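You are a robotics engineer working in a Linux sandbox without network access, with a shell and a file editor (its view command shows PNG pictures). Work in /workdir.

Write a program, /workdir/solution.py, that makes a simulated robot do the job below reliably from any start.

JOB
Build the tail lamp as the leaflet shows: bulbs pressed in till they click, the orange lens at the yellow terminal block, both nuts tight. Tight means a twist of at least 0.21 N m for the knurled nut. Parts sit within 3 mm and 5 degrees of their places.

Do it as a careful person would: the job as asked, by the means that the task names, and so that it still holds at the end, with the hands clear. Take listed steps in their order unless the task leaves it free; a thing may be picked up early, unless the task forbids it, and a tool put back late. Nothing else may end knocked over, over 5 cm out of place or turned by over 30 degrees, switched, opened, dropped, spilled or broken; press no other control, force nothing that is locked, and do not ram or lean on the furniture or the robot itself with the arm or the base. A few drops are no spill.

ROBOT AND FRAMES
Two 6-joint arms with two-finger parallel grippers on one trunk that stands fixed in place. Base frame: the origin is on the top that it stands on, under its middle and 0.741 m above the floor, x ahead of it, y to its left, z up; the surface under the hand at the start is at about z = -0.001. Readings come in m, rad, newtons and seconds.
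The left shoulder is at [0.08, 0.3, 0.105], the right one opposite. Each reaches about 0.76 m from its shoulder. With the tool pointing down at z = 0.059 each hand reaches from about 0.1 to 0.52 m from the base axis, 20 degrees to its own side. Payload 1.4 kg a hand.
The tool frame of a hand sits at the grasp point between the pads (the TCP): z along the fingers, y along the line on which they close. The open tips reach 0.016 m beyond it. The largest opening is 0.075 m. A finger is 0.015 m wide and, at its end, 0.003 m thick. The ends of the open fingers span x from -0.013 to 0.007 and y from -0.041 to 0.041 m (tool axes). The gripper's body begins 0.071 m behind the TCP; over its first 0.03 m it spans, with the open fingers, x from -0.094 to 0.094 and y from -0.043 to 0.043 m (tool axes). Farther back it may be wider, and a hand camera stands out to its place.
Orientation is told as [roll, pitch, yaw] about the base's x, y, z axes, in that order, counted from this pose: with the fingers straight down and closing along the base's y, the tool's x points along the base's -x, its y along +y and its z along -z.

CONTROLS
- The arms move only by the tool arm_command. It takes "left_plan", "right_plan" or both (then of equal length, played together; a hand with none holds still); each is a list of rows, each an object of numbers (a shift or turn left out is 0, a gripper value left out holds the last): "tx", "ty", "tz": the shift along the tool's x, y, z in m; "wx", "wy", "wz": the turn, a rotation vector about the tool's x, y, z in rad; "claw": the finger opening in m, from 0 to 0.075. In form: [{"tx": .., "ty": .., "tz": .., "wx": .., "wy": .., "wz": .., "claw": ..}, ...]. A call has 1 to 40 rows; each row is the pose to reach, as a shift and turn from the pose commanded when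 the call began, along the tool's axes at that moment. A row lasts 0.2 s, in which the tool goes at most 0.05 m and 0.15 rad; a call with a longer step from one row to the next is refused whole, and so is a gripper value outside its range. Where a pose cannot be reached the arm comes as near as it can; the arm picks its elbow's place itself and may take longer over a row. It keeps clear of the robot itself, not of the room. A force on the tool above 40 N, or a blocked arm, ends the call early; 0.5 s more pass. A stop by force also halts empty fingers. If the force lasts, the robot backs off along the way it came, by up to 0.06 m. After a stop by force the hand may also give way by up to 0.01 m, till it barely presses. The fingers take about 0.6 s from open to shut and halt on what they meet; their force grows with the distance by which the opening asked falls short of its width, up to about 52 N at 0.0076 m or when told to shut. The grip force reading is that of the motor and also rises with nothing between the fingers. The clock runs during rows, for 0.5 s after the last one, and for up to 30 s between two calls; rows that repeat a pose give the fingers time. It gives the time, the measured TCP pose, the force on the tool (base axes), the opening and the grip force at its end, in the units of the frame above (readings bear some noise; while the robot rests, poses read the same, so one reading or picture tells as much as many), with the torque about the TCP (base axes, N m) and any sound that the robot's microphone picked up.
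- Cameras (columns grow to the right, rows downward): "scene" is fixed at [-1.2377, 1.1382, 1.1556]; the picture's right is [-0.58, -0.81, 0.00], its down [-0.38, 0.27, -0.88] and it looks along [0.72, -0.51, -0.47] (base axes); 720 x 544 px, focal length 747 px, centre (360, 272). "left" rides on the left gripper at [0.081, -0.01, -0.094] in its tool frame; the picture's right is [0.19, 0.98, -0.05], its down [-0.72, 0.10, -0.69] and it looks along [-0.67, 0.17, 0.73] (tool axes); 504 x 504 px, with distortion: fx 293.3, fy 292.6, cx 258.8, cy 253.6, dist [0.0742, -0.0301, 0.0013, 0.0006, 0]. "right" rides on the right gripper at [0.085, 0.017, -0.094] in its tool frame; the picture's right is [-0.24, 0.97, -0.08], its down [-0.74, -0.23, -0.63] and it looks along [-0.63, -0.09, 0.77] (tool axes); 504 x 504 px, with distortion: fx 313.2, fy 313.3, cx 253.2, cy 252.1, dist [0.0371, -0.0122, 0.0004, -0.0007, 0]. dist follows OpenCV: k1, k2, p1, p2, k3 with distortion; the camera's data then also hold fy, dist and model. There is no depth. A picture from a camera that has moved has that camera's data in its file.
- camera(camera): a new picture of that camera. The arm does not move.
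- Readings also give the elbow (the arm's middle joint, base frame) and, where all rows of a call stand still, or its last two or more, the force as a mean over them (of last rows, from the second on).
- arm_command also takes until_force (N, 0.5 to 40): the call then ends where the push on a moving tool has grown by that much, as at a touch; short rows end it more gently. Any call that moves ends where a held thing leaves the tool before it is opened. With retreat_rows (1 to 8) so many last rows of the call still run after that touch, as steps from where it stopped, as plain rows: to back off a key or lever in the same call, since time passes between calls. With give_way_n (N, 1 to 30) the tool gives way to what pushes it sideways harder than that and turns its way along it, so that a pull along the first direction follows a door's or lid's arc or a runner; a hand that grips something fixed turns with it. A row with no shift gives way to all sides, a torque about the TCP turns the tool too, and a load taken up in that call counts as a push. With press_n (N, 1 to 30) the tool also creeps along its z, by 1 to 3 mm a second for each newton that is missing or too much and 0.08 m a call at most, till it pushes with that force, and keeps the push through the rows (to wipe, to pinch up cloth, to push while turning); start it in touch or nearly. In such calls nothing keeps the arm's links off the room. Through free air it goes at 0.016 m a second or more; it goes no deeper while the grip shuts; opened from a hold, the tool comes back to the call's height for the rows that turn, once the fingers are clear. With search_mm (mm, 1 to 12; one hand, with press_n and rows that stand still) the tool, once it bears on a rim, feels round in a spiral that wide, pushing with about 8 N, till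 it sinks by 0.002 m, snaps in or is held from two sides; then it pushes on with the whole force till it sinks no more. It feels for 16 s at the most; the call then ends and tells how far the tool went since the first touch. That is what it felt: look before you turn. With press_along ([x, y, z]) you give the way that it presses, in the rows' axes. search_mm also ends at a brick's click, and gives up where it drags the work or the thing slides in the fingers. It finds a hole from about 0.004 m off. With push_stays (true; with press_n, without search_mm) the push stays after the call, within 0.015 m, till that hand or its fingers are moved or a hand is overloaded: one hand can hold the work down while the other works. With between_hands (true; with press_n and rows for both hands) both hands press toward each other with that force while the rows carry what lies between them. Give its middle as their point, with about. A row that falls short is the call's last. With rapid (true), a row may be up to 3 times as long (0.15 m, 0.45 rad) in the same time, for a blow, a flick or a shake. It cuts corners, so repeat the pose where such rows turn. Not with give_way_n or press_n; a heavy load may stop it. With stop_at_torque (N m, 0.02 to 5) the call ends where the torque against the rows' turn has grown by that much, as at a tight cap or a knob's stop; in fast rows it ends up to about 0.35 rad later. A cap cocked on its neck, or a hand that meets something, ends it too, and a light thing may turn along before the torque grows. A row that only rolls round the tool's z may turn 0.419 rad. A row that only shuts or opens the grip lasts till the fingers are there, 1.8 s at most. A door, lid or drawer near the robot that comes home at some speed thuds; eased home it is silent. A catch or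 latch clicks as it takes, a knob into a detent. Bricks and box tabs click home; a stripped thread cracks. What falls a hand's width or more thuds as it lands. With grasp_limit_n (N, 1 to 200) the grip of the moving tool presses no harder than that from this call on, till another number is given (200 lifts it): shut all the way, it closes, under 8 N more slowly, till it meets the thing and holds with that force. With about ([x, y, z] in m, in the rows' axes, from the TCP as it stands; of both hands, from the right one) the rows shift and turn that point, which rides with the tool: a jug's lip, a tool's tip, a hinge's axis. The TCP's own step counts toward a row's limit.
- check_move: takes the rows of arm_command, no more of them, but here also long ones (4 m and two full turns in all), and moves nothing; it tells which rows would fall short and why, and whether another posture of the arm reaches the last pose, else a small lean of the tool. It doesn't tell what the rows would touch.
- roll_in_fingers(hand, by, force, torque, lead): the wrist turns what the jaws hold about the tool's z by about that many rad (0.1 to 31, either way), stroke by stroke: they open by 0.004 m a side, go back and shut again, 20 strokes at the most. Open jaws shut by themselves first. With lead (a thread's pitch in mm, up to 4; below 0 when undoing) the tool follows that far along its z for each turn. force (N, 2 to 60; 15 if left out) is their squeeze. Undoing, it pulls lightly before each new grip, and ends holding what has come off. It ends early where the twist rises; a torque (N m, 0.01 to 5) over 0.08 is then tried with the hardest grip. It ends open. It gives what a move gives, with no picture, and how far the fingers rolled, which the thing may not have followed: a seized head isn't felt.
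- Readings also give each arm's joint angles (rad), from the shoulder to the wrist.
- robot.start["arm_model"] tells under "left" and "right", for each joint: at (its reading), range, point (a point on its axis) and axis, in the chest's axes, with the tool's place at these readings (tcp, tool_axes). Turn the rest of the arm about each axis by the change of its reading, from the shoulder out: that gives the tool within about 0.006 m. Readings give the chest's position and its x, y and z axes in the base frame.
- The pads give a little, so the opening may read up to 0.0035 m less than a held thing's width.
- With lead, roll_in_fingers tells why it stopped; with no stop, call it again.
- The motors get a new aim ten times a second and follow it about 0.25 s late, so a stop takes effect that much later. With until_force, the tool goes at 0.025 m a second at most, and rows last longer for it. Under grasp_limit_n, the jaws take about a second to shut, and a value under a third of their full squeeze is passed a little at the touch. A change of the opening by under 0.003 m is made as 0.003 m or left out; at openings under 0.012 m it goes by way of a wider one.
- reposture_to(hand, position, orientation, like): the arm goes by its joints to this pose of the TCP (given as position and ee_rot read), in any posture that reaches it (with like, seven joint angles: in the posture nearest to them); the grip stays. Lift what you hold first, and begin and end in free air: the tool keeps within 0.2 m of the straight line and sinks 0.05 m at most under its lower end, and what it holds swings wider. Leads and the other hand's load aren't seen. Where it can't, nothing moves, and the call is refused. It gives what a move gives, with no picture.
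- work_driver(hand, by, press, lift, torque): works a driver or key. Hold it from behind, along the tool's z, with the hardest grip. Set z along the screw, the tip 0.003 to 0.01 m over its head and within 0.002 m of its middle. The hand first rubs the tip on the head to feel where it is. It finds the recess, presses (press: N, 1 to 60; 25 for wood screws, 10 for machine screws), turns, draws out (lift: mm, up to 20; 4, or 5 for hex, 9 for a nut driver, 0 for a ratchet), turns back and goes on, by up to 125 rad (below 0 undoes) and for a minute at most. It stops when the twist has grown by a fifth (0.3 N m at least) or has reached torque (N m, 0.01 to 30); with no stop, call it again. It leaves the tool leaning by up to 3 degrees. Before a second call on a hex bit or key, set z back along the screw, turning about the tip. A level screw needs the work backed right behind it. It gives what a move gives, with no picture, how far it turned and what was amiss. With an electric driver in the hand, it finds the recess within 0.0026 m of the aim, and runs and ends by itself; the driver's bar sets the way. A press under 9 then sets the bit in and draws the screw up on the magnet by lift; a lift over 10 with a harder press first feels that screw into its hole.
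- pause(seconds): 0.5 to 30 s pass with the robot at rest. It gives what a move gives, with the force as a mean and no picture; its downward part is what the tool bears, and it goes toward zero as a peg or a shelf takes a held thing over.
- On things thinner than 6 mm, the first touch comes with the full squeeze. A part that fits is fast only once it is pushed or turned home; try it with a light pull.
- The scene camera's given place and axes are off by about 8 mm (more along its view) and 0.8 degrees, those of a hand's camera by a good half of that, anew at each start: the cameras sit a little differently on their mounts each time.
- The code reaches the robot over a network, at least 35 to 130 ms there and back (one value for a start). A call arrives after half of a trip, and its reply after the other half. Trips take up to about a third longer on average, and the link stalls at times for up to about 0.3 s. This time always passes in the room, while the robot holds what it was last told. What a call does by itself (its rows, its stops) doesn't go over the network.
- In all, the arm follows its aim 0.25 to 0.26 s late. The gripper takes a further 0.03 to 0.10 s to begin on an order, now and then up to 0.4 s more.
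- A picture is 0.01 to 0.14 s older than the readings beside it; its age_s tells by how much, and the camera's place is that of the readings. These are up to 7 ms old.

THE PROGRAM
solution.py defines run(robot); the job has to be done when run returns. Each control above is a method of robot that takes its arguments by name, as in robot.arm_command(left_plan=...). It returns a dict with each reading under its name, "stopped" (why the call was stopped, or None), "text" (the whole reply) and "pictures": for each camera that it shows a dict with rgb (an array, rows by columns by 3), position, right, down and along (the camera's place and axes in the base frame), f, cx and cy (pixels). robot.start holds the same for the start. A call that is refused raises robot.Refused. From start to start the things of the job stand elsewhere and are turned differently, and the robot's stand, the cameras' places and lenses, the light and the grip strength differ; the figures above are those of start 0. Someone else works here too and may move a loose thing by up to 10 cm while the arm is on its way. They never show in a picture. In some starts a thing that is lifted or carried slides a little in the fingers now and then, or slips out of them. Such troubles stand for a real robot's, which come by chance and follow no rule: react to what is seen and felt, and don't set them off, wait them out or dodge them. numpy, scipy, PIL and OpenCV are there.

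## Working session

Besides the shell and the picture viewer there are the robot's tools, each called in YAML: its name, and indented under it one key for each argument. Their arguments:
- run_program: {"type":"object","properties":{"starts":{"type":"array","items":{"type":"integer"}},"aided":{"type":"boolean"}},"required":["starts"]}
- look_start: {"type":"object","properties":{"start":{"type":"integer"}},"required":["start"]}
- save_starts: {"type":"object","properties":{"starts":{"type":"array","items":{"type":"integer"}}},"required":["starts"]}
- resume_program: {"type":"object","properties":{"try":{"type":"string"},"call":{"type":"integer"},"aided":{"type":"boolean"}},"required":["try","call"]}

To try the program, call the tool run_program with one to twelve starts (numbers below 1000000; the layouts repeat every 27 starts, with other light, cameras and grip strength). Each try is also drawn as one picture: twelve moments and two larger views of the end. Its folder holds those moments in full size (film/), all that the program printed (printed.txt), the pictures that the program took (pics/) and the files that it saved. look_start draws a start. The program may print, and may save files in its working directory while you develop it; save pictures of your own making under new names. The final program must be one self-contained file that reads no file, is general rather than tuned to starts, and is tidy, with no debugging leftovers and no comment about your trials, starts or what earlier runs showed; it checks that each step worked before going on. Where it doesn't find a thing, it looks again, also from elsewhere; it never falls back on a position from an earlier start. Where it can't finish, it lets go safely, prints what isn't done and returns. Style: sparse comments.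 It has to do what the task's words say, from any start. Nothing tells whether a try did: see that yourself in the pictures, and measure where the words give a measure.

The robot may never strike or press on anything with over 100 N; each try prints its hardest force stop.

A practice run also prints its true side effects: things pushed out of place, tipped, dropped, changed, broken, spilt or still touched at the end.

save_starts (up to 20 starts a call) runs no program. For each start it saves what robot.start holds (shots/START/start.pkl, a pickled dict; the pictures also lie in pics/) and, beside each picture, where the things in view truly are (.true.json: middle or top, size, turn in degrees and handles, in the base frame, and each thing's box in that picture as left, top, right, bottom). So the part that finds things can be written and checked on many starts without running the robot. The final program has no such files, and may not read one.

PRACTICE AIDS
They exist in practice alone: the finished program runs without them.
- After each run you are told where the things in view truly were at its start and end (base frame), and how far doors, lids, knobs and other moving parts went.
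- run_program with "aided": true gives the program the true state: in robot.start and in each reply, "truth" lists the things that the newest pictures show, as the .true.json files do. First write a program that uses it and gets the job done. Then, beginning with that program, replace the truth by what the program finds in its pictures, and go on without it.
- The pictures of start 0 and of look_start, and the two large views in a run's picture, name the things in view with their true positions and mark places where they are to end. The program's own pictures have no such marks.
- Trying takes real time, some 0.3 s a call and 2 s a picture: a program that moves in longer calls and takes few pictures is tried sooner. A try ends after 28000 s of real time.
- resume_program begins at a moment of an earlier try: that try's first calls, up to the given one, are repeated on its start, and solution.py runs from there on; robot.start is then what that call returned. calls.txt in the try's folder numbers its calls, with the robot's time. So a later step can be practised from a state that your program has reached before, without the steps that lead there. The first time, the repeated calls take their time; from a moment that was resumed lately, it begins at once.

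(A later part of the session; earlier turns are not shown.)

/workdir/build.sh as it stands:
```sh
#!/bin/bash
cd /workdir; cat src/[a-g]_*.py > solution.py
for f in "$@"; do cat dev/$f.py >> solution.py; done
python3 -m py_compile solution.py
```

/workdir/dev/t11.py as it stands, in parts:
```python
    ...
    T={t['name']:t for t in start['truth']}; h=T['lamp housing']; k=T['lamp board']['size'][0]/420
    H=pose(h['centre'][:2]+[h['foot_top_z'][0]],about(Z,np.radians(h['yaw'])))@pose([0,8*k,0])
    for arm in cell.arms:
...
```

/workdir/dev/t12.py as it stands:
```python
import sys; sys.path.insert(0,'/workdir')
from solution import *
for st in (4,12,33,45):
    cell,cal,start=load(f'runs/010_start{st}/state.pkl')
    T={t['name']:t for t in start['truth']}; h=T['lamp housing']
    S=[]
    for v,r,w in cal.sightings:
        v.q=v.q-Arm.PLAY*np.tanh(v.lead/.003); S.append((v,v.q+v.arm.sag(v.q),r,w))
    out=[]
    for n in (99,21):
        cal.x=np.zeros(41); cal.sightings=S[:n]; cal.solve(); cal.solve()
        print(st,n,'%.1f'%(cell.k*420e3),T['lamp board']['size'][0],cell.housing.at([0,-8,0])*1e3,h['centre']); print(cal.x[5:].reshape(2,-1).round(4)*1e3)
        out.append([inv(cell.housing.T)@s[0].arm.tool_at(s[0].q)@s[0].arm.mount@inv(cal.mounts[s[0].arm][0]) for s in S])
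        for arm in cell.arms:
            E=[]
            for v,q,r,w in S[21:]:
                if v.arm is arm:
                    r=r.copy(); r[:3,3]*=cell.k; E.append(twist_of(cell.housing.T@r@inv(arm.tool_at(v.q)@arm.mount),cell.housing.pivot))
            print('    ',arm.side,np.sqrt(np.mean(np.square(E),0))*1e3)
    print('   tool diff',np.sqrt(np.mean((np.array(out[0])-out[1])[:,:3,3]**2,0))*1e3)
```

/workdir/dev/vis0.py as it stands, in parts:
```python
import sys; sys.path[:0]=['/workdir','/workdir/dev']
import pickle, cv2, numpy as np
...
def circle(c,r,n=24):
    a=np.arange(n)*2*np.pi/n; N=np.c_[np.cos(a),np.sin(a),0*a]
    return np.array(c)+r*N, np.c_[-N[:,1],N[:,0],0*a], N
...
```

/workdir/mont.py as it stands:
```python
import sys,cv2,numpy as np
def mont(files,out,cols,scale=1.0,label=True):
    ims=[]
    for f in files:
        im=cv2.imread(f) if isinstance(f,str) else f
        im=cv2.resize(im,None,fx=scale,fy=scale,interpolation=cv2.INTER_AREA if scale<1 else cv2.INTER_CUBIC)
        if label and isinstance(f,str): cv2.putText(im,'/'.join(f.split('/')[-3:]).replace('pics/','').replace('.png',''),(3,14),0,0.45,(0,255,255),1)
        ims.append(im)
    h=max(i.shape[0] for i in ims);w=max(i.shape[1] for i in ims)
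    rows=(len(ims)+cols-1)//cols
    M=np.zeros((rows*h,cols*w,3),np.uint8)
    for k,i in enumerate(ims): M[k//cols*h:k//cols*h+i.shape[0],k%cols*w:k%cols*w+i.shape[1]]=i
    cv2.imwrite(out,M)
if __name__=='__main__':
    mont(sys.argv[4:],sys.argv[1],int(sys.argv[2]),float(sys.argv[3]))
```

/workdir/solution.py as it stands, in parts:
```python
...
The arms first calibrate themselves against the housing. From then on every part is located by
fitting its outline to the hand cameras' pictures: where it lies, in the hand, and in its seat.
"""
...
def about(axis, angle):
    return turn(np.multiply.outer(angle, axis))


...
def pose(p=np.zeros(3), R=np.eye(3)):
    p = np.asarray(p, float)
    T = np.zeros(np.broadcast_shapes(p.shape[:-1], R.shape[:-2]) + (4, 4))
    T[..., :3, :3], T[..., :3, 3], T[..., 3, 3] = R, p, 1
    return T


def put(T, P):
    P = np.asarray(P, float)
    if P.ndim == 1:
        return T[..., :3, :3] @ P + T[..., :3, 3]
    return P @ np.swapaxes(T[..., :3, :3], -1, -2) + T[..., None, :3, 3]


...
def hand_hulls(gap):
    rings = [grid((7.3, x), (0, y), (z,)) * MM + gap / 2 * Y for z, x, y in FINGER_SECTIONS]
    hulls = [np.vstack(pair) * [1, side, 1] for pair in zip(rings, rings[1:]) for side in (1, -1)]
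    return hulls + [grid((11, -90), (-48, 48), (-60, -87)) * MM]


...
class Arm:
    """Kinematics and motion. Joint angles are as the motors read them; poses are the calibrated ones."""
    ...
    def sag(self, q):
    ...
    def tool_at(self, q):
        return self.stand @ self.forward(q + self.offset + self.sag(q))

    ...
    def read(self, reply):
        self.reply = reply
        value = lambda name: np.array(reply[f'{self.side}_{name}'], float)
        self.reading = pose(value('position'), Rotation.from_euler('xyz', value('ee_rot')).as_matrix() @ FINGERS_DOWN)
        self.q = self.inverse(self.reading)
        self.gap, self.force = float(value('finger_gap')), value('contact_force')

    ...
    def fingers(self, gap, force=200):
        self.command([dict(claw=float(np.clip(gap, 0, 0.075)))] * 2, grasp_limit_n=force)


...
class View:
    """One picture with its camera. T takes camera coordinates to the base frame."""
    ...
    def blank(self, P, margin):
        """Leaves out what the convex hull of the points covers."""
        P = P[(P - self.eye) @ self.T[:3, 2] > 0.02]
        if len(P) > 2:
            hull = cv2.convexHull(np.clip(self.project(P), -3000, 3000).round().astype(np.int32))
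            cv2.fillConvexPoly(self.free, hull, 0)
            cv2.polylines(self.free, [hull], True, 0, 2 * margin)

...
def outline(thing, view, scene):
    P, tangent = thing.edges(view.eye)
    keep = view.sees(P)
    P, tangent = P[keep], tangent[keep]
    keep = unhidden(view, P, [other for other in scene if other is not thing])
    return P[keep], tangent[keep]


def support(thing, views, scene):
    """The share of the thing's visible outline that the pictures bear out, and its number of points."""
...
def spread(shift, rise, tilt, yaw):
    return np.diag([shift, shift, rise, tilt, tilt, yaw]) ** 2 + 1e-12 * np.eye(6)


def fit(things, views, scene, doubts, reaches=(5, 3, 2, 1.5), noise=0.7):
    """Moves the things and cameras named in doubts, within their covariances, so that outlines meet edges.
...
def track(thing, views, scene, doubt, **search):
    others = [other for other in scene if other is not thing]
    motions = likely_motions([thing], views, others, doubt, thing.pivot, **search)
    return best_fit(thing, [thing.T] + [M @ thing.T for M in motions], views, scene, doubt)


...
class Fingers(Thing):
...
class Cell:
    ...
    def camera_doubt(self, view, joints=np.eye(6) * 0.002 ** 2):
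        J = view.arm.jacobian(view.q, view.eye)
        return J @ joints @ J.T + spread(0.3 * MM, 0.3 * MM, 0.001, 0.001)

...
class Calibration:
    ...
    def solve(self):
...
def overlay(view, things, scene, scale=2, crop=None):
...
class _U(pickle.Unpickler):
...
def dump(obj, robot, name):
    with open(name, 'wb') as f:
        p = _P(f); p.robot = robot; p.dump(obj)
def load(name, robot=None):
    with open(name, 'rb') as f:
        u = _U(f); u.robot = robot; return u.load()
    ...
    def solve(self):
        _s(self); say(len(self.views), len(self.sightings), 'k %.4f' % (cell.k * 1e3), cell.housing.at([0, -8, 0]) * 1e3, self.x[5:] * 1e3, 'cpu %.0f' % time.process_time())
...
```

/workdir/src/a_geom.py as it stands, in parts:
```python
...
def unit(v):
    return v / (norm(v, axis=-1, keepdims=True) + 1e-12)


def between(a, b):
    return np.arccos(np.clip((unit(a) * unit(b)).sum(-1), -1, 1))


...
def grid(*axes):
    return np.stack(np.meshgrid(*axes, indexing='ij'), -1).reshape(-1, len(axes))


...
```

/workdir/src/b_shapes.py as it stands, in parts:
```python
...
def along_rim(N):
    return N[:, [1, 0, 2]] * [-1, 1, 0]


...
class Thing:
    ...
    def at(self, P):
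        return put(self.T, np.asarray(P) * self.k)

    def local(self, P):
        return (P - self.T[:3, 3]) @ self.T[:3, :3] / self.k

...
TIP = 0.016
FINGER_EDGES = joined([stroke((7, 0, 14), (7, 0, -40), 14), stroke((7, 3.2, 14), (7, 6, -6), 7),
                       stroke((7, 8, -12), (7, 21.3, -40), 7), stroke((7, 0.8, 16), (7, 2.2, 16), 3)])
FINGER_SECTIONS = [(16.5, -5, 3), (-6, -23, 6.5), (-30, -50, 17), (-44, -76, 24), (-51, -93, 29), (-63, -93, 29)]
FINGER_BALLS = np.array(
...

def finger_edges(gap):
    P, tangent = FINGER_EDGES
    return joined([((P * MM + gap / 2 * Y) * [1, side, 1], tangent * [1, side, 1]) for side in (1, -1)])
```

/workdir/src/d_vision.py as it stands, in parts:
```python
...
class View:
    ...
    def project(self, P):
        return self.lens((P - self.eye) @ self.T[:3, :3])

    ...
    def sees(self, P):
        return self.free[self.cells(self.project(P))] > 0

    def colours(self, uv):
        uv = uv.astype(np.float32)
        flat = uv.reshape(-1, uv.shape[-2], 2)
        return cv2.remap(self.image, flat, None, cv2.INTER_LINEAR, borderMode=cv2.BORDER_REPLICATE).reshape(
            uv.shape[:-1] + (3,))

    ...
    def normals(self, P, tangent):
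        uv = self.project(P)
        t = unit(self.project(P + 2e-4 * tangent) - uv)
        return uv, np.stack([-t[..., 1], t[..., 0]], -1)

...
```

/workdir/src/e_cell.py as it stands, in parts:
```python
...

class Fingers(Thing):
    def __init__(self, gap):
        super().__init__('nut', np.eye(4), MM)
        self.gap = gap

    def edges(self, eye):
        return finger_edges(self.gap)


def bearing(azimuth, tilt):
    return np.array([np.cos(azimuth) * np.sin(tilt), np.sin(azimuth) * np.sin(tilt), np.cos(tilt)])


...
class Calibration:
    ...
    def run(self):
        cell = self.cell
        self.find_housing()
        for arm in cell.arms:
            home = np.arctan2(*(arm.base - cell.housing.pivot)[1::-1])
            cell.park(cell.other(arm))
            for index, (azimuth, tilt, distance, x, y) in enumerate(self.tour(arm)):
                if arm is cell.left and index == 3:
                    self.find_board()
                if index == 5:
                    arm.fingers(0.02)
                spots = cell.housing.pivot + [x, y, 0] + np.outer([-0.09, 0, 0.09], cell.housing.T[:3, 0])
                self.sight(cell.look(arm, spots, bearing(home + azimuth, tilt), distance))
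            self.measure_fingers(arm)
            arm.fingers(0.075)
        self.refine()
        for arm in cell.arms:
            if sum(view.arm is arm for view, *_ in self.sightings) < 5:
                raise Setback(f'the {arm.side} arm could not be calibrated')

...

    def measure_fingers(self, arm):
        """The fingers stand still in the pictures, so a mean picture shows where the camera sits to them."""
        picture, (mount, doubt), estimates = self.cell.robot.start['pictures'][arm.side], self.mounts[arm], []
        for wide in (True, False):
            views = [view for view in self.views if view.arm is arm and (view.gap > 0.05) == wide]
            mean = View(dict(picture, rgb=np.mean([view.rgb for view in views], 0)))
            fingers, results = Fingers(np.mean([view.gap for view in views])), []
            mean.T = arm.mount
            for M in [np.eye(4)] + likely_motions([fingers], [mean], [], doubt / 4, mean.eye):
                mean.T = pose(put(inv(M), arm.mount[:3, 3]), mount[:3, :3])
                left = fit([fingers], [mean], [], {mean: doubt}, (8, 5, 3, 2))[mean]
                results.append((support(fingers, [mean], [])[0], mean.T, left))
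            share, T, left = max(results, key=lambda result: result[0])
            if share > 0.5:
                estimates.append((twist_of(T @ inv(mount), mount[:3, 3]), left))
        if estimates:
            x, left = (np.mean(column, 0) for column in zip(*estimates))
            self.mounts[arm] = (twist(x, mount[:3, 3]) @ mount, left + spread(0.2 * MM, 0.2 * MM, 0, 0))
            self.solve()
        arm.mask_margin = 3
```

```bash
cd /workdir
cat > dev/t13.py <<'E'
import sys; sys.path.insert(0,'/workdir')
from solution import *
from mont import mont
ims=[]
for st in (4,12,33,45):
    cell,cal,start=load(f'runs/010_start{st}/state.pkl')
    for v in cal.views: v.q=v.q-Arm.PLAY*np.tanh(v.lead/.003)
    cal.x=np.zeros(41); cal.sightings=[(v,v.q+v.arm.sag(v.q),r,w) for v,r,w in cal.sightings]; cal.solve(); cal.solve()
    for a in cell.arms: a.play=np.zeros(6); a.mask_margin=3
    for v in cal.views:
        tool=v.arm.tool_at(v.q); v.T=tool@v.arm.mount
        v.free[3:-3,3:-3]=1
        for hull in hand_hulls(v.gap): v.blank(put(tool,hull),3)
        fit(cell.things,[v],cell.things,{v:cell.camera_doubt(v)},(3,2,1.5))
    dump((cell,cal,start),None,f'dev/st{st}.pkl') if 0 else None
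    dump((cell,cal,start),object(),f'dev/st{st}.pkl')
    for arm in cell.arms:
        for g in (.075,.02):
            V=[v for v in cal.views if v.arm is arm and abs(v.gap-g)<.004]
            m=View(dict(start['pictures'][arm.side],rgb=np.mean([v.rgb for v in V],0))); m.T=arm.mount
            gap=np.mean([v.gap for v in V]); print(st,arm.side,np.array([v.gap for v in V])*1e3)
            im=overlay(m,[Fingers(gap)],[],3,(np.array([.007,gap/2*(g>.05),0]),400)); ims.append(im)
mont(ims,'v/a.png',4)
E
OMP_NUM_THREADS=1 python3 dev/t13.py
```

```text
4 left [75. 75. 75. 75. 75. 75.]
4 left [19.5 19.5 19.5 19.5 19.5]
4 right [75. 75. 75. 75. 75.]
4 right [20.5 20.5 20.5 20.5 20.5]
12 left [75.1 75.1 75.1 75.1 75.1 75.1]
12 left [19.7 19.7 19.7 19.7 19.7]
12 right [75.1 75.1 75.1 75.1 75.1]
12 right [20.5 20.5 20.5 20.5 20.5]
33 left [75.1 75.1 75.1 75.1 75.1 75.1]
33 left [20.3 20.3 20.3 20.3 20.3]
33 right [75.1 75.1 75.1 75.1 75.1]
33 right [20.6 20.6 20.6 20.6 20.6]
45 left [75.1 75.1 75.1 75.1 75.1 75.1]
45 left [20. 20. 20. 20. 20.]
45 right [75.1 75.1 75.1 75.1 75.1]
45 right [20. 20. 20. 20. 20.]
```

View /workdir/v/a.png

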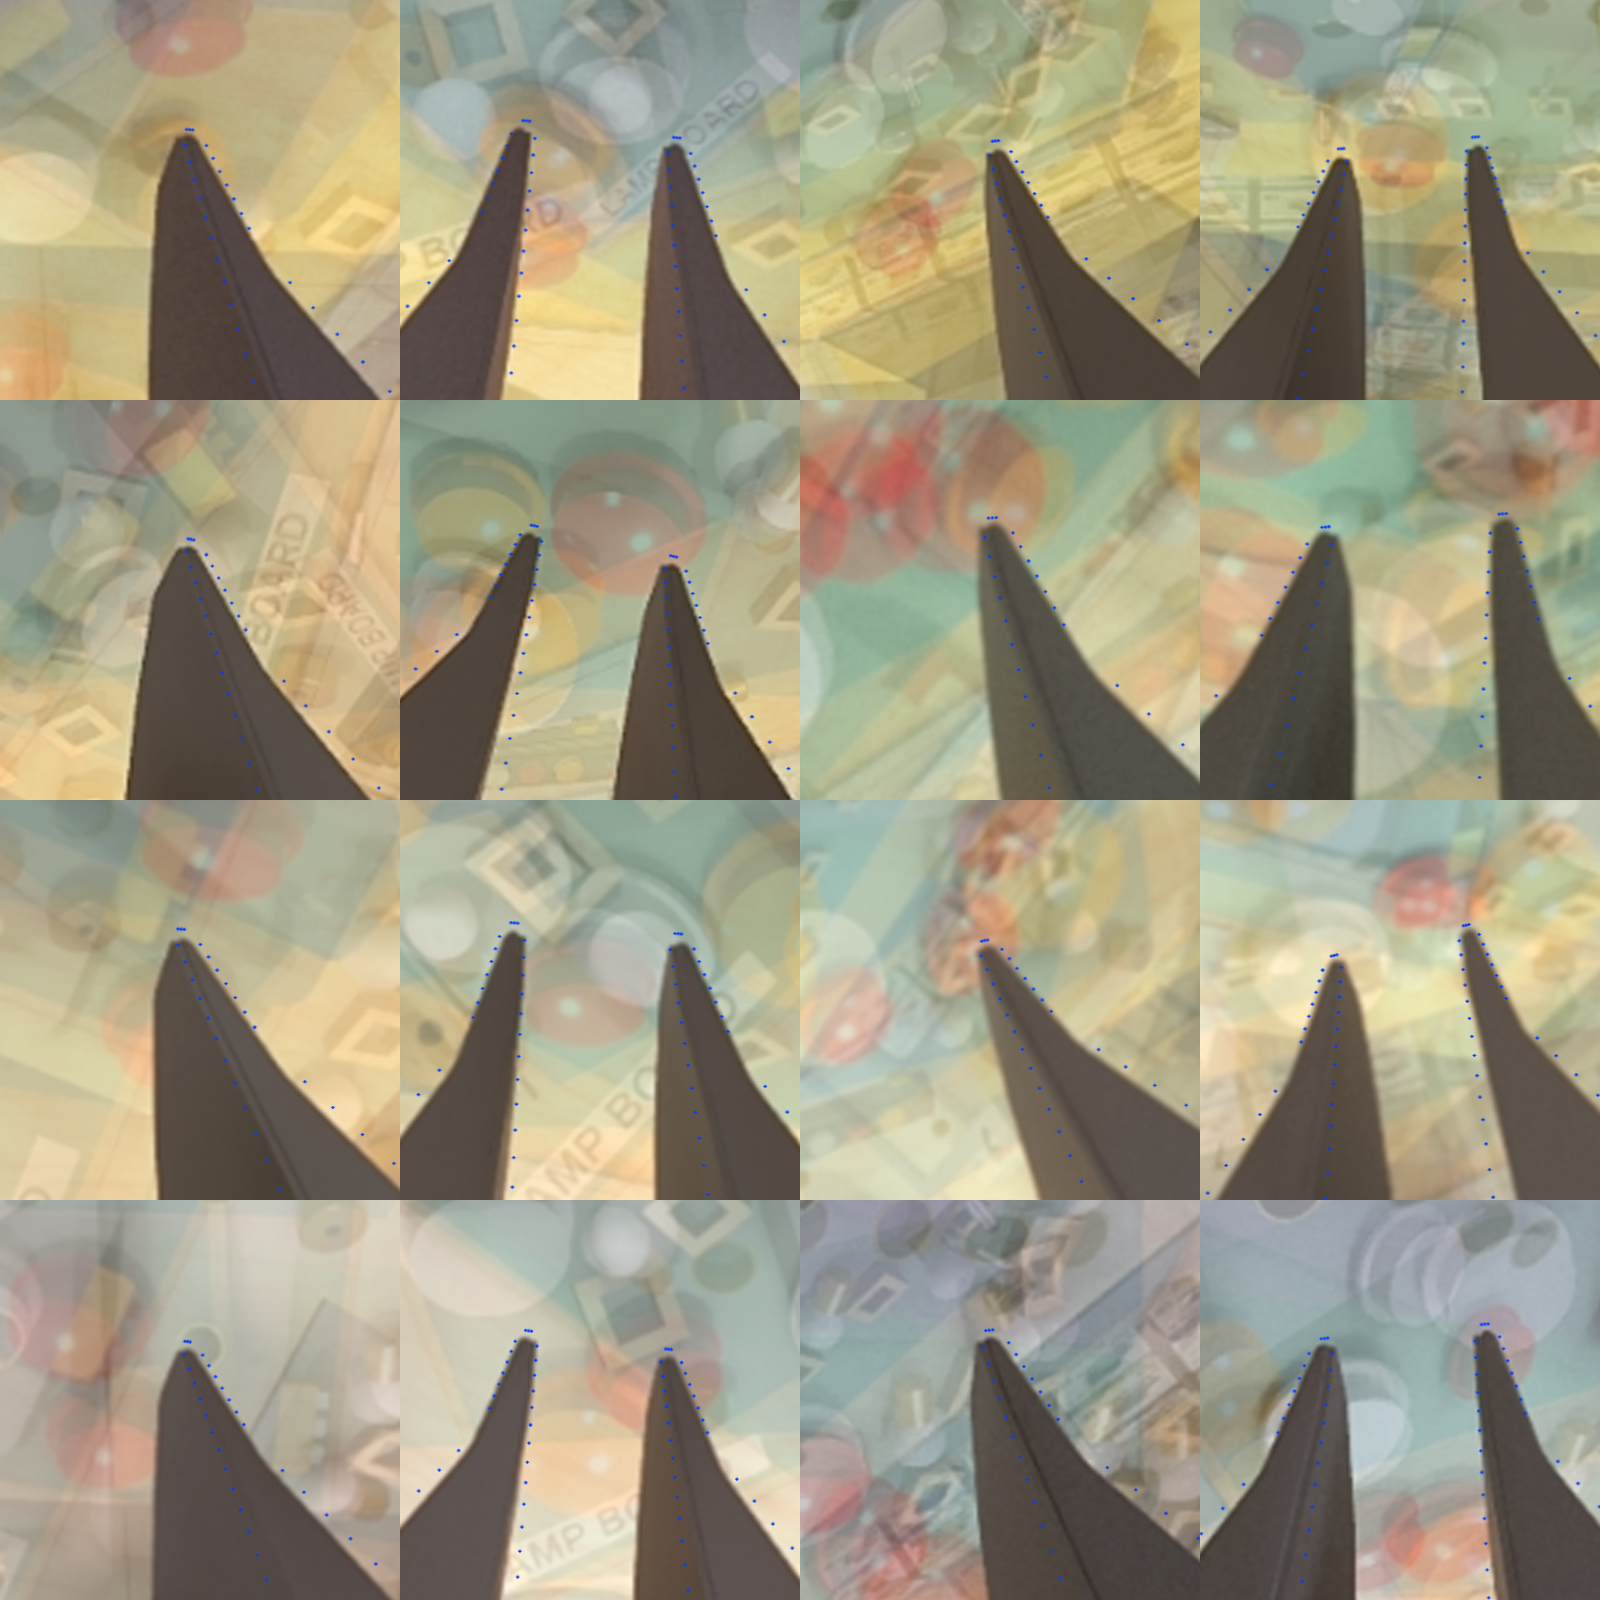

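```bash
cd /workdir && python3 - <<'E'
p='src/e_cell.py'; s=open(p).read()
a=s.index("class Fingers"); b=s.index("def bearing"); s=s[:a]+s[b:]
a=s.index("    def measure_fingers"); s=s[:a].rstrip()+"\n\n\n"
s=s.replace('''                if index == 5:
                    arm.fingers(0.02)
''','').replace('''            self.measure_fingers(arm)
            arm.fingers(0.075)
''','''            arm.mask_margin = 2
''')
open(p,'w').write(s)
p='src/b_shapes.py'; s=open(p).read()
a=s.index("FINGER_EDGES ="); b=s.index("FINGER_SECTIONS"); s=s[:a]+s[b:]
a=s.index("def finger_edges"); s=s[:a].rstrip()+"\n\n\n"
open(p,'w').write(s)
E
./build.sh dbg r_cal; cat > dev/t14.py <<'E'
import sys; sys.path.insert(0,'/workdir')
from solution import *
import solution
from mont import mont
def truth_things(cell,truth):
    T={t['name']:t for t in truth}; h=T['lamp housing']; k=cell.k
    H=pose(h['centre'][:2]+[h['foot_top_z'][0]],about(Z,np.radians(h['yaw'])))@pose([0,8*k,0]); M=cell.housing.T@inv(H)
    out=[]
    for t in truth:
        kind=t['name'].split()[-1]
        if kind in('lens','nut'): out.append(Thing(kind,M@pose(t['centre'][:2]+[t['foot_top_z'][0]]),k,t['name']))
        if kind=='bulb':
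            if t['tilt']<5: out.append(Thing(kind,M@pose(t['centre'][:2]+[t['foot_top_z'][0]]),k))
            else: print(t)
    return out,M
if __name__=='__main__':
    ims=[]
    for st in (45,12):
        cell,cal,start=load(f'dev/st{st}.pkl')
        parts,M=truth_things(cell,start['truth']); block=Thing('block',cell.housing.T,cell.k)
        scene=cell.things+parts+[block]
        for t in parts:
            V=sorted([v for v in cal.views if len(outline(t,v,scene)[0])>.9*len(t.edges(v.eye)[0])],key=lambda v:norm(v.eye-t.pivot))[:12]
            if len(V)<3: continue
            track(t,V[:4],scene,spread(.003,.002,.02,0)); fit([t],V,scene,{t:spread(.003,.002,.05,0)})
            print(t.name,cell.board.local(t.T[:3,3]),t.axis*1e3,support(t,V,scene),len(V))
            ims+=[overlay(v,[t],scene,3 if t.kind=='lens' else 5,(t.pivot,300)) for v in V[:3]]
    mont(ims[:30],'v/a.png',6)
E
OMP_NUM_THREADS=1 python3 dev/t14.py
```

```text
{'name': 'push-in bulb', 'centre': [0.296, 0.312, 0.015], 'size': [0.023, 0.023, 0.037], 'yaw': -153.0, 'tilt': 80, 'foot_top_z': [0.001, 0.03]}
{'name': 'push-in bulb', 'centre': [0.366, 0.343, 0.015], 'size': [0.023, 0.023, 0.037], 'yaw': 88.0, 'tilt': 80, 'foot_top_z': [0.001, 0.03]}
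orange lens [58.02 52.31  0.9 ] [-20.03  -0.21 999.8 ] (np.float32(0.82968), 1243) 12
white lens [-31.49  18.7    1.05] [-19.3    8.33 999.78] (np.float32(0.8237301), 1198) 12
bulb [-211.75  -34.33    2.83] [  9.77   5.97 999.93] (np.float32(0.7544002), 590) 12
knurled nut [-314.67  -35.37    1.14] [  8.07  47.82 998.82] (np.float32(0.8182225), 728) 12
knurled nut [-284.38  115.52    0.84] [ 27.94   6.47 999.59] (np.float32(0.769175), 755) 12
{'name': 'push-in bulb', 'centre': [0.327, 0.404, 0.011], 'size': [0.023, 0.023, 0.038], 'yaw': 24.0, 'tilt': 80, 'foot_top_z': [-0.004, 0.026]}
{'name': 'push-in bulb', 'centre': [0.437, 0.44, 0.011], 'size': [0.023, 0.023, 0.038], 'yaw': 122.0, 'tilt': 80, 'foot_top_z': [-0.004, 0.026]}
orange lens [-4.49 65.99  1.04] [-20.47  -8.03 999.76] (np.float32(0.8332776), 1211) 12
red lens [89.57 35.18  0.61] [-10.74  -3.87 999.93] (np.float32(0.8272), 1172) 12
white lens [165.46  46.1    1.02] [-25.86   2.39 999.66] (np.float32(0.8265678), 1191) 12
```

View /workdir/v/a.png

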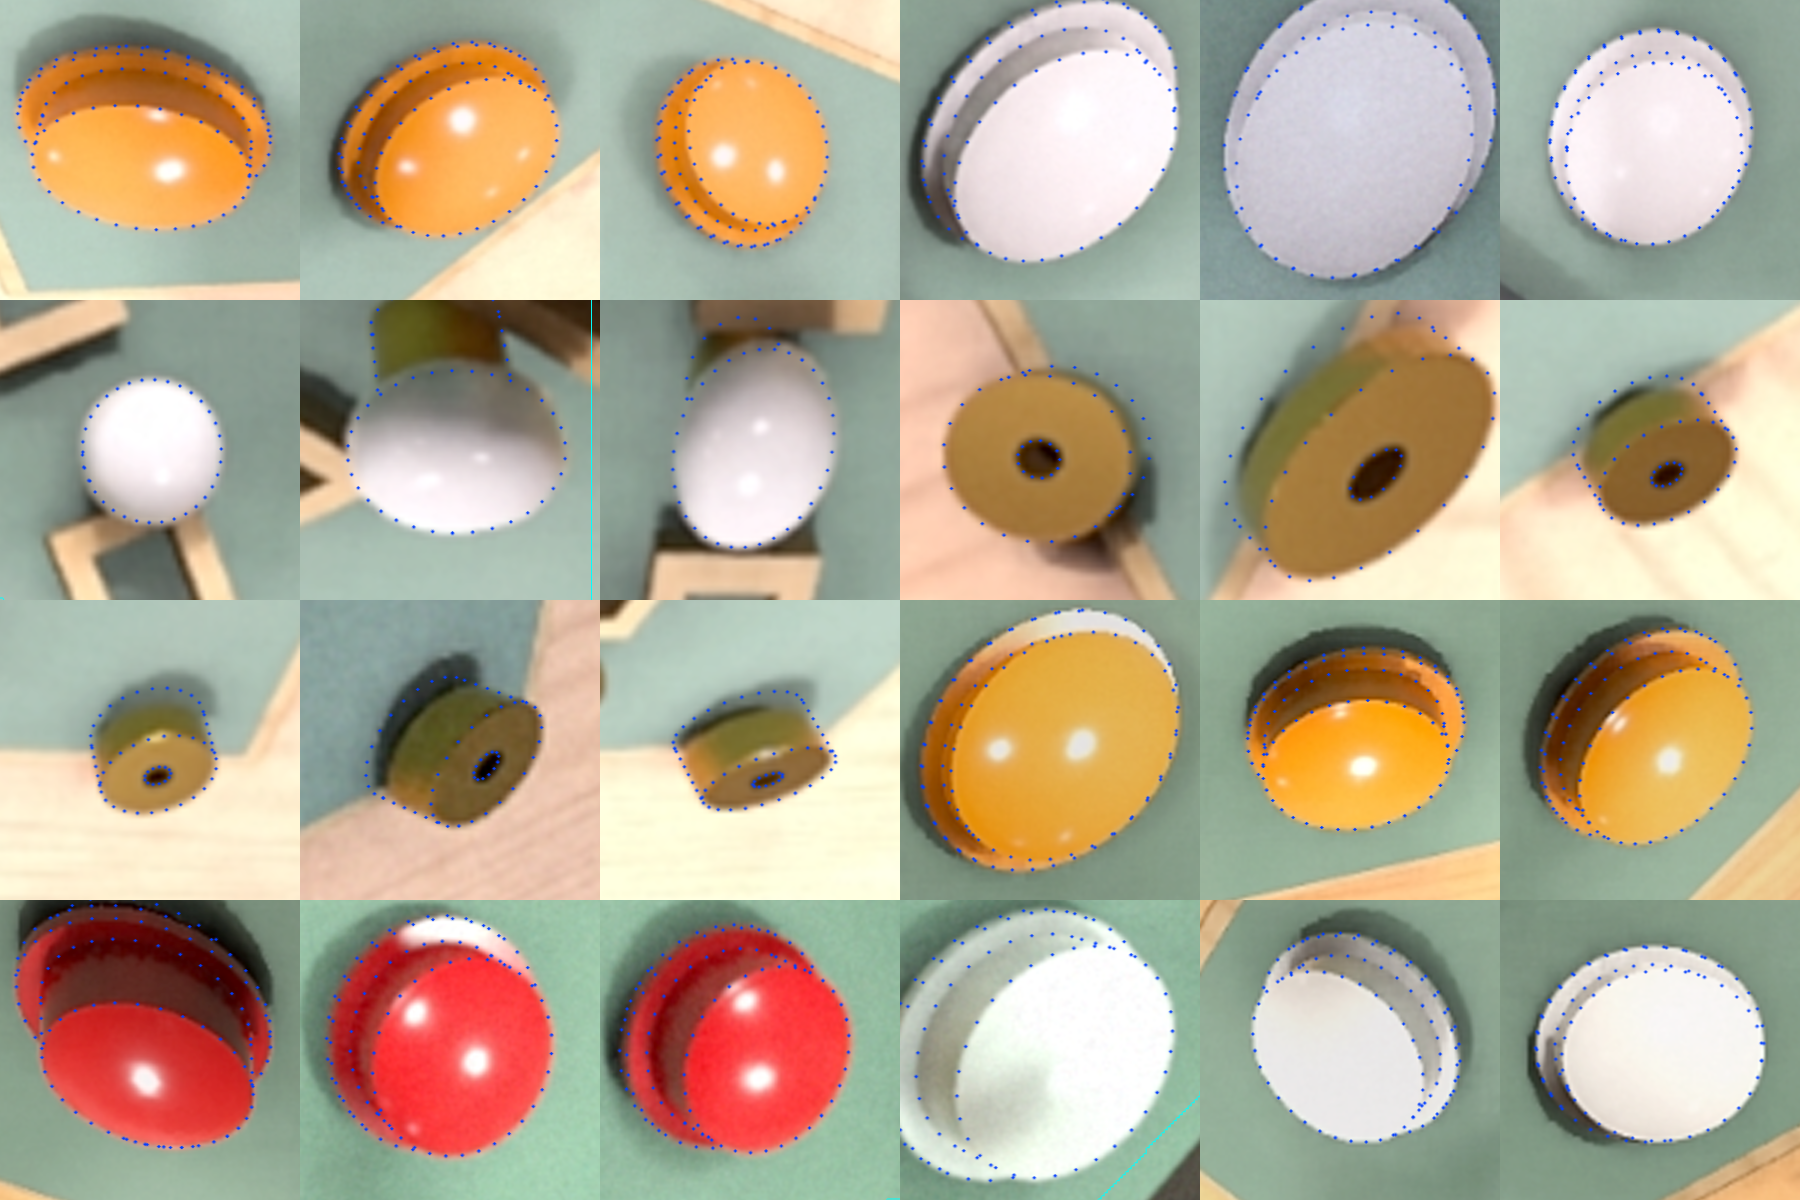

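```bash
cd /workdir && cat > dev/t15.py <<'E'
import sys; sys.path.insert(0,'/workdir'); sys.path.insert(0,'/workdir/dev')
from t14 import *
# ring-evidence map over (r,z) for upright round things
acc={}
side=[]
for st in (45,12,33,4):
    cell,cal,start=load(f'dev/st{st}.pkl')
    parts,M=truth_things(cell,start['truth']); scene=cell.things+parts
    for t in parts:
        V=sorted([v for v in cal.views if len(outline(t,v,scene)[0])>.9*len(t.edges(v.eye)[0])],key=lambda v:norm(v.eye-t.pivot))[:24]
        if len(V)<6 or abs(cell.housing.local(t.T[:3,3])[2])>3: continue
        track(t,V[:4],scene,spread(.003,.002,0,0)); fit([t],V,scene,{t:spread(.003,.002,0,0)})
        t.T[2,3]=cell.housing.T[2,3]
        rs=np.arange(1,27,.2); zs=np.arange(-2,40,.2); A=acc.setdefault(t.kind,np.zeros((len(zs),len(rs))))
        for v in V:
            e=t.local(v.eye); a=np.arctan2(e[1],e[0])+np.linspace(-1.6,1.6,24); N=np.c_[np.cos(a),np.sin(a),0*a]
            P=(rs[None,:,None,None]*N+zs[:,None,None,None]*Z).reshape(-1,24,3)
            uv,n=v.normals(t.at(P),along_rim(N)@t.T[:3,:3].T)
            g=norm(v.colours(uv+.5*n)-v.colours(uv-.5*n),axis=-1)
            A+=np.sqrt(g).mean(1).reshape(A.shape)
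        v=max(V,key=lambda v:between(v.eye-t.pivot,Z)-2*norm(v.eye-t.pivot))
        d=unit(v.eye-t.pivot); r=unit(np.cross(Z,d)); 
        G=t.T[:3,3]+cell.k*(np.arange(-30,30,.2)[None,:,None]*r+np.arange(45,-15,-.2)[:,None,None]*Z)
        im=np.uint8(v.colours(v.project(G)))[...,::-1].copy()
        for z in range(0,41,10): im[int((45-z)*5),::6]=0
        cv2.putText(im,'%.0f'%np.degrees(between(d,Z)),(5,15),0,.5,(0,0,0)); side.append(im)
ims=[]
for k,A in acc.items():
    from scipy.ndimage import maximum_filter
    pk=np.argwhere((A==maximum_filter(A,7))&(A>np.percentile(A,90))); print(k,[(round(float(rs[j]),1),round(float(zs[i]),1),int(A[i,j])) for i,j in pk])
    ims.append(cv2.resize(cv2.applyColorMap(np.uint8(255*(A-A.min())/np.ptp(A))[::-1],cv2.COLORMAP_JET),None,fx=1.42,fy=1.42))
mont(ims+side,'v/a.png',6)
E
OMP_NUM_THREADS=1 python3 dev/t15.py
```

```text
{'name': 'push-in bulb', 'centre': [0.296, 0.312, 0.015], 'size': [0.023, 0.023, 0.037], 'yaw': -153.0, 'tilt': 80, 'foot_top_z': [0.001, 0.03]}
{'name': 'push-in bulb', 'centre': [0.366, 0.343, 0.015], 'size': [0.023, 0.023, 0.037], 'yaw': 88.0, 'tilt': 80, 'foot_top_z': [0.001, 0.03]}
{'name': 'push-in bulb', 'centre': [0.327, 0.404, 0.011], 'size': [0.023, 0.023, 0.038], 'yaw': 24.0, 'tilt': 80, 'foot_top_z': [-0.004, 0.026]}
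{'name': 'push-in bulb', 'centre': [0.437, 0.44, 0.011], 'size': [0.023, 0.023, 0.038], 'yaw': 122.0, 'tilt': 80, 'foot_top_z': [-0.004, 0.026]}
{'name': 'push-in bulb', 'centre': [0.309, 0.322, 0.014], 'size': [0.023, 0.023, 0.038], 'yaw': -91.0, 'tilt': 80, 'foot_top_z': [-0.003, 0.03]}
{'name': 'push-in bulb', 'centre': [0.423, 0.357, 0.013], 'size': [0.023, 0.023, 0.038], 'yaw': 1.0, 'tilt': 80, 'foot_top_z': [-0.003, 0.03]}
{'name': 'push-in bulb', 'centre': [0.353, 0.332, 0.012], 'size': [0.021, 0.021, 0.034], 'yaw': -37.0, 'tilt': 80, 'foot_top_z': [-0.004, 0.027]}
{'name': 'push-in bulb', 'centre': [0.43, 0.359, 0.012], 'size': [0.021, 0.021, 0.034], 'yaw': -69.0, 'tilt': 80, 'foot_top_z': [-0.004, 0.027]}
lens [(24.2, -0.8, 1253), (24.4, 7.4, 1693), (24.6, 8.8, 1696), (20.4, 9.4, 1133), (20.6, 22.0, 1643)]
bulb [(6.8, 2.0, 105), (10.6, 22.4, 112), (10.6, 34.0, 123)]
nut [(10.6, -0.2, 380), (12.8, 6.4, 389), (13.0, 15.8, 413), (2.6, 16.2, 411), (13.0, 17.6, 397), (1.0, 21.2, 403)]
```

View /workdir/v/a.png

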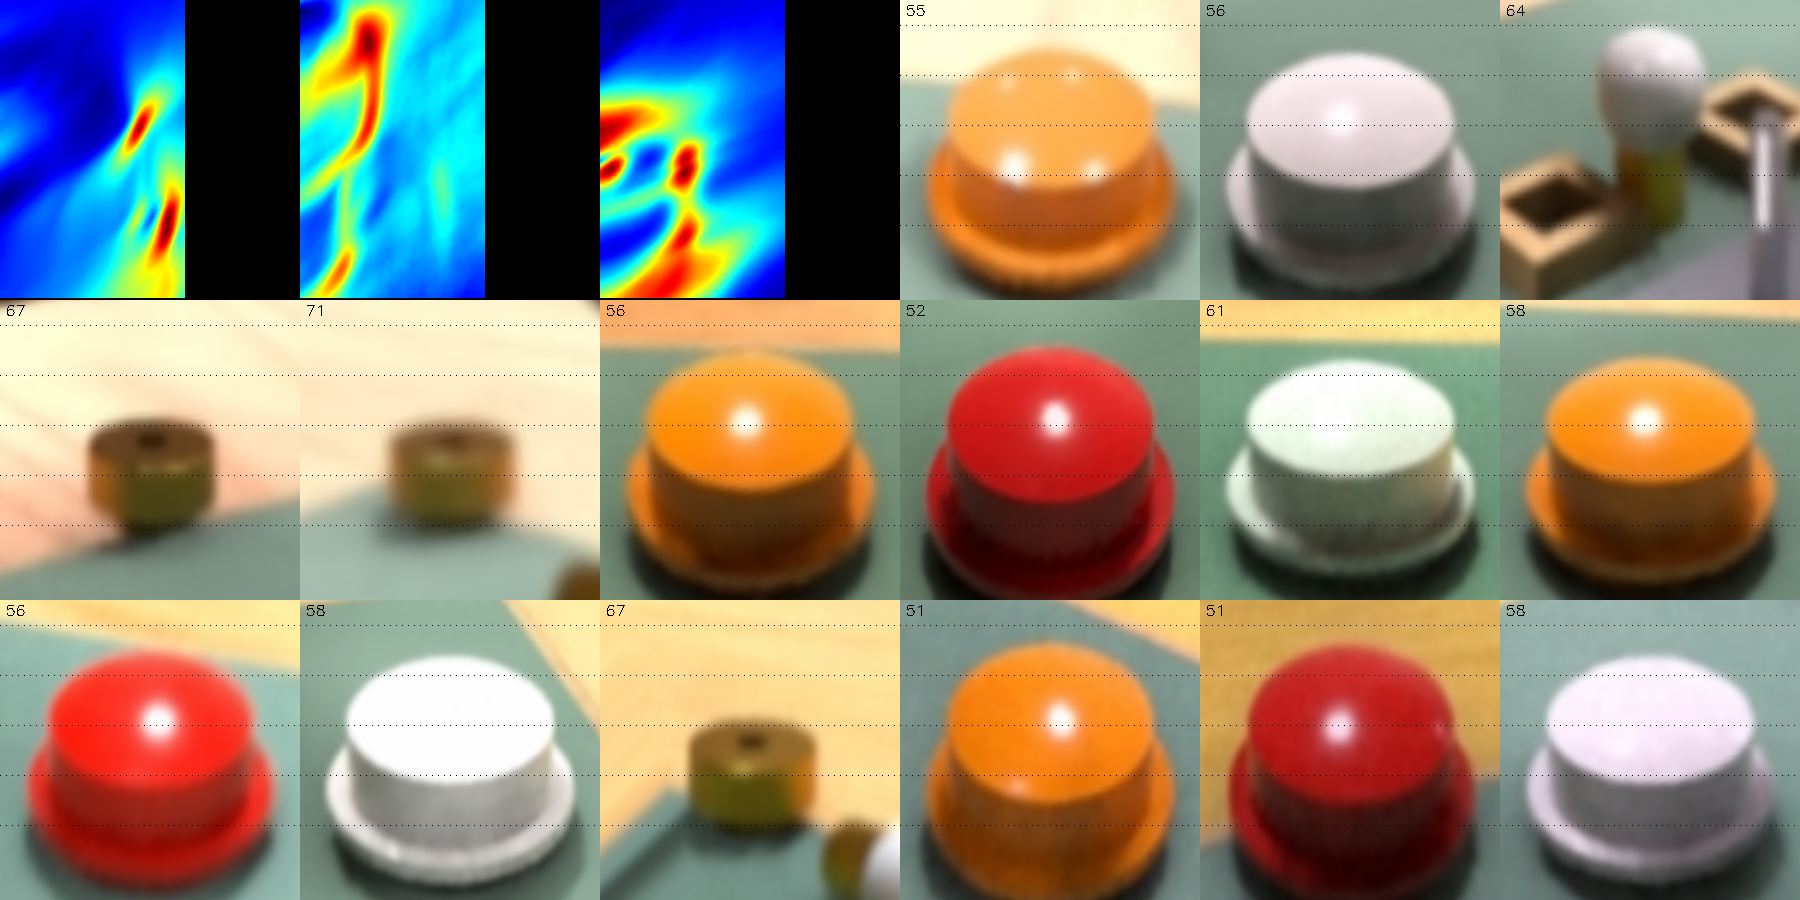

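```bash
cd /workdir && cat > dev/t16.py <<'E'
import sys; sys.path.insert(0,'/workdir'); sys.path.insert(0,'/workdir/dev')
from t14 import *
def ortho(v,T,k,half,step,tick=10):
    a=np.arange(-half,half,step); G=put(T,(k*(a[None,:,None]*X-a[:,None,None]*Y)).reshape(-1,3)).reshape(len(a),len(a),3)
    im=np.uint8(v.colours(v.project(G)))[...,::-1].copy()
    for x in range(-half//tick*tick+tick,half,tick):
        for y in range(-half//tick*tick+tick,half,tick): cv2.circle(im,(int(round((x+half)/step)),int(round((y+half)/step))),2 if x==y==0 else 1,(255,0,0),-1)
    return im
ims=[]
for st in (4,33,12):
    cell,cal,start=load(f'dev/st{st}.pkl'); k=cell.k
    parts,M=truth_things(cell,start['truth'])
    def best(p,d=Z,n=1): return sorted([v for v in cal.views if v.sees(p+grid((-.02,.02),(-.02,.02),(0,))).all()],key=lambda v:norm(v.eye-p)*(1+between(v.eye-p,d)))[:n]
    for t in start['truth']:
        if 'bulb' in t['name'] and t['tilt']>5:
            p=put(M,t['centre']); ims.append(ortho(best(p)[0],pose(p,about(Z,np.radians(t['yaw']))),k,30,.2))
        if 'leaf' in t['name']: print(t, cell.housing.local(put(M,t['centre']))*k)
    for z in (18,):
        p=cell.housing.at([-80,-40,z]); ims+=[ortho(v,pose(p,cell.housing.T[:3,:3]),k,30,.2) for v in best(p)]
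    p=cell.housing.at([-80,-44,10]); ims+=[ortho(v,pose(p,cell.housing.T[:3,:3]@about(X,np.pi/2)),k,30,.2) for v in best(p,-X)]
    p=cell.board.at([-110,0,9]); ims+=[ortho(v,pose(p,cell.housing.T[:3,:3]),k,75,.5) for v in best(p)+best(p,-Y)]
mont(ims,'v/a.png',6)
E
OMP_NUM_THREADS=1 python3 dev/t16.py | grep leaf
```

```text
{'name': 'tail lamp leaflet', 'centre': [0.626, 0.029, 0.128], 'size': [0.42, 0.193, 0.265], 'yaw': -91.0, 'tilt': 0, 'foot_top_z': [-0.005, 0.26]} [0.17 0.35 0.13]
{'name': 'tail lamp leaflet', 'centre': [0.605, 0.016, 0.128], 'size': [0.42, 0.193, 0.265], 'yaw': -93.0, 'tilt': 0, 'foot_top_z': [-0.005, 0.26]} [0.15 0.36 0.13]
{'name': 'tail lamp leaflet', 'centre': [0.619, 0.156, 0.124], 'size': [0.42, 0.193, 0.265], 'yaw': -84.0, 'tilt': 0, 'foot_top_z': [-0.008, 0.257]} [0.12 0.35 0.12]
```

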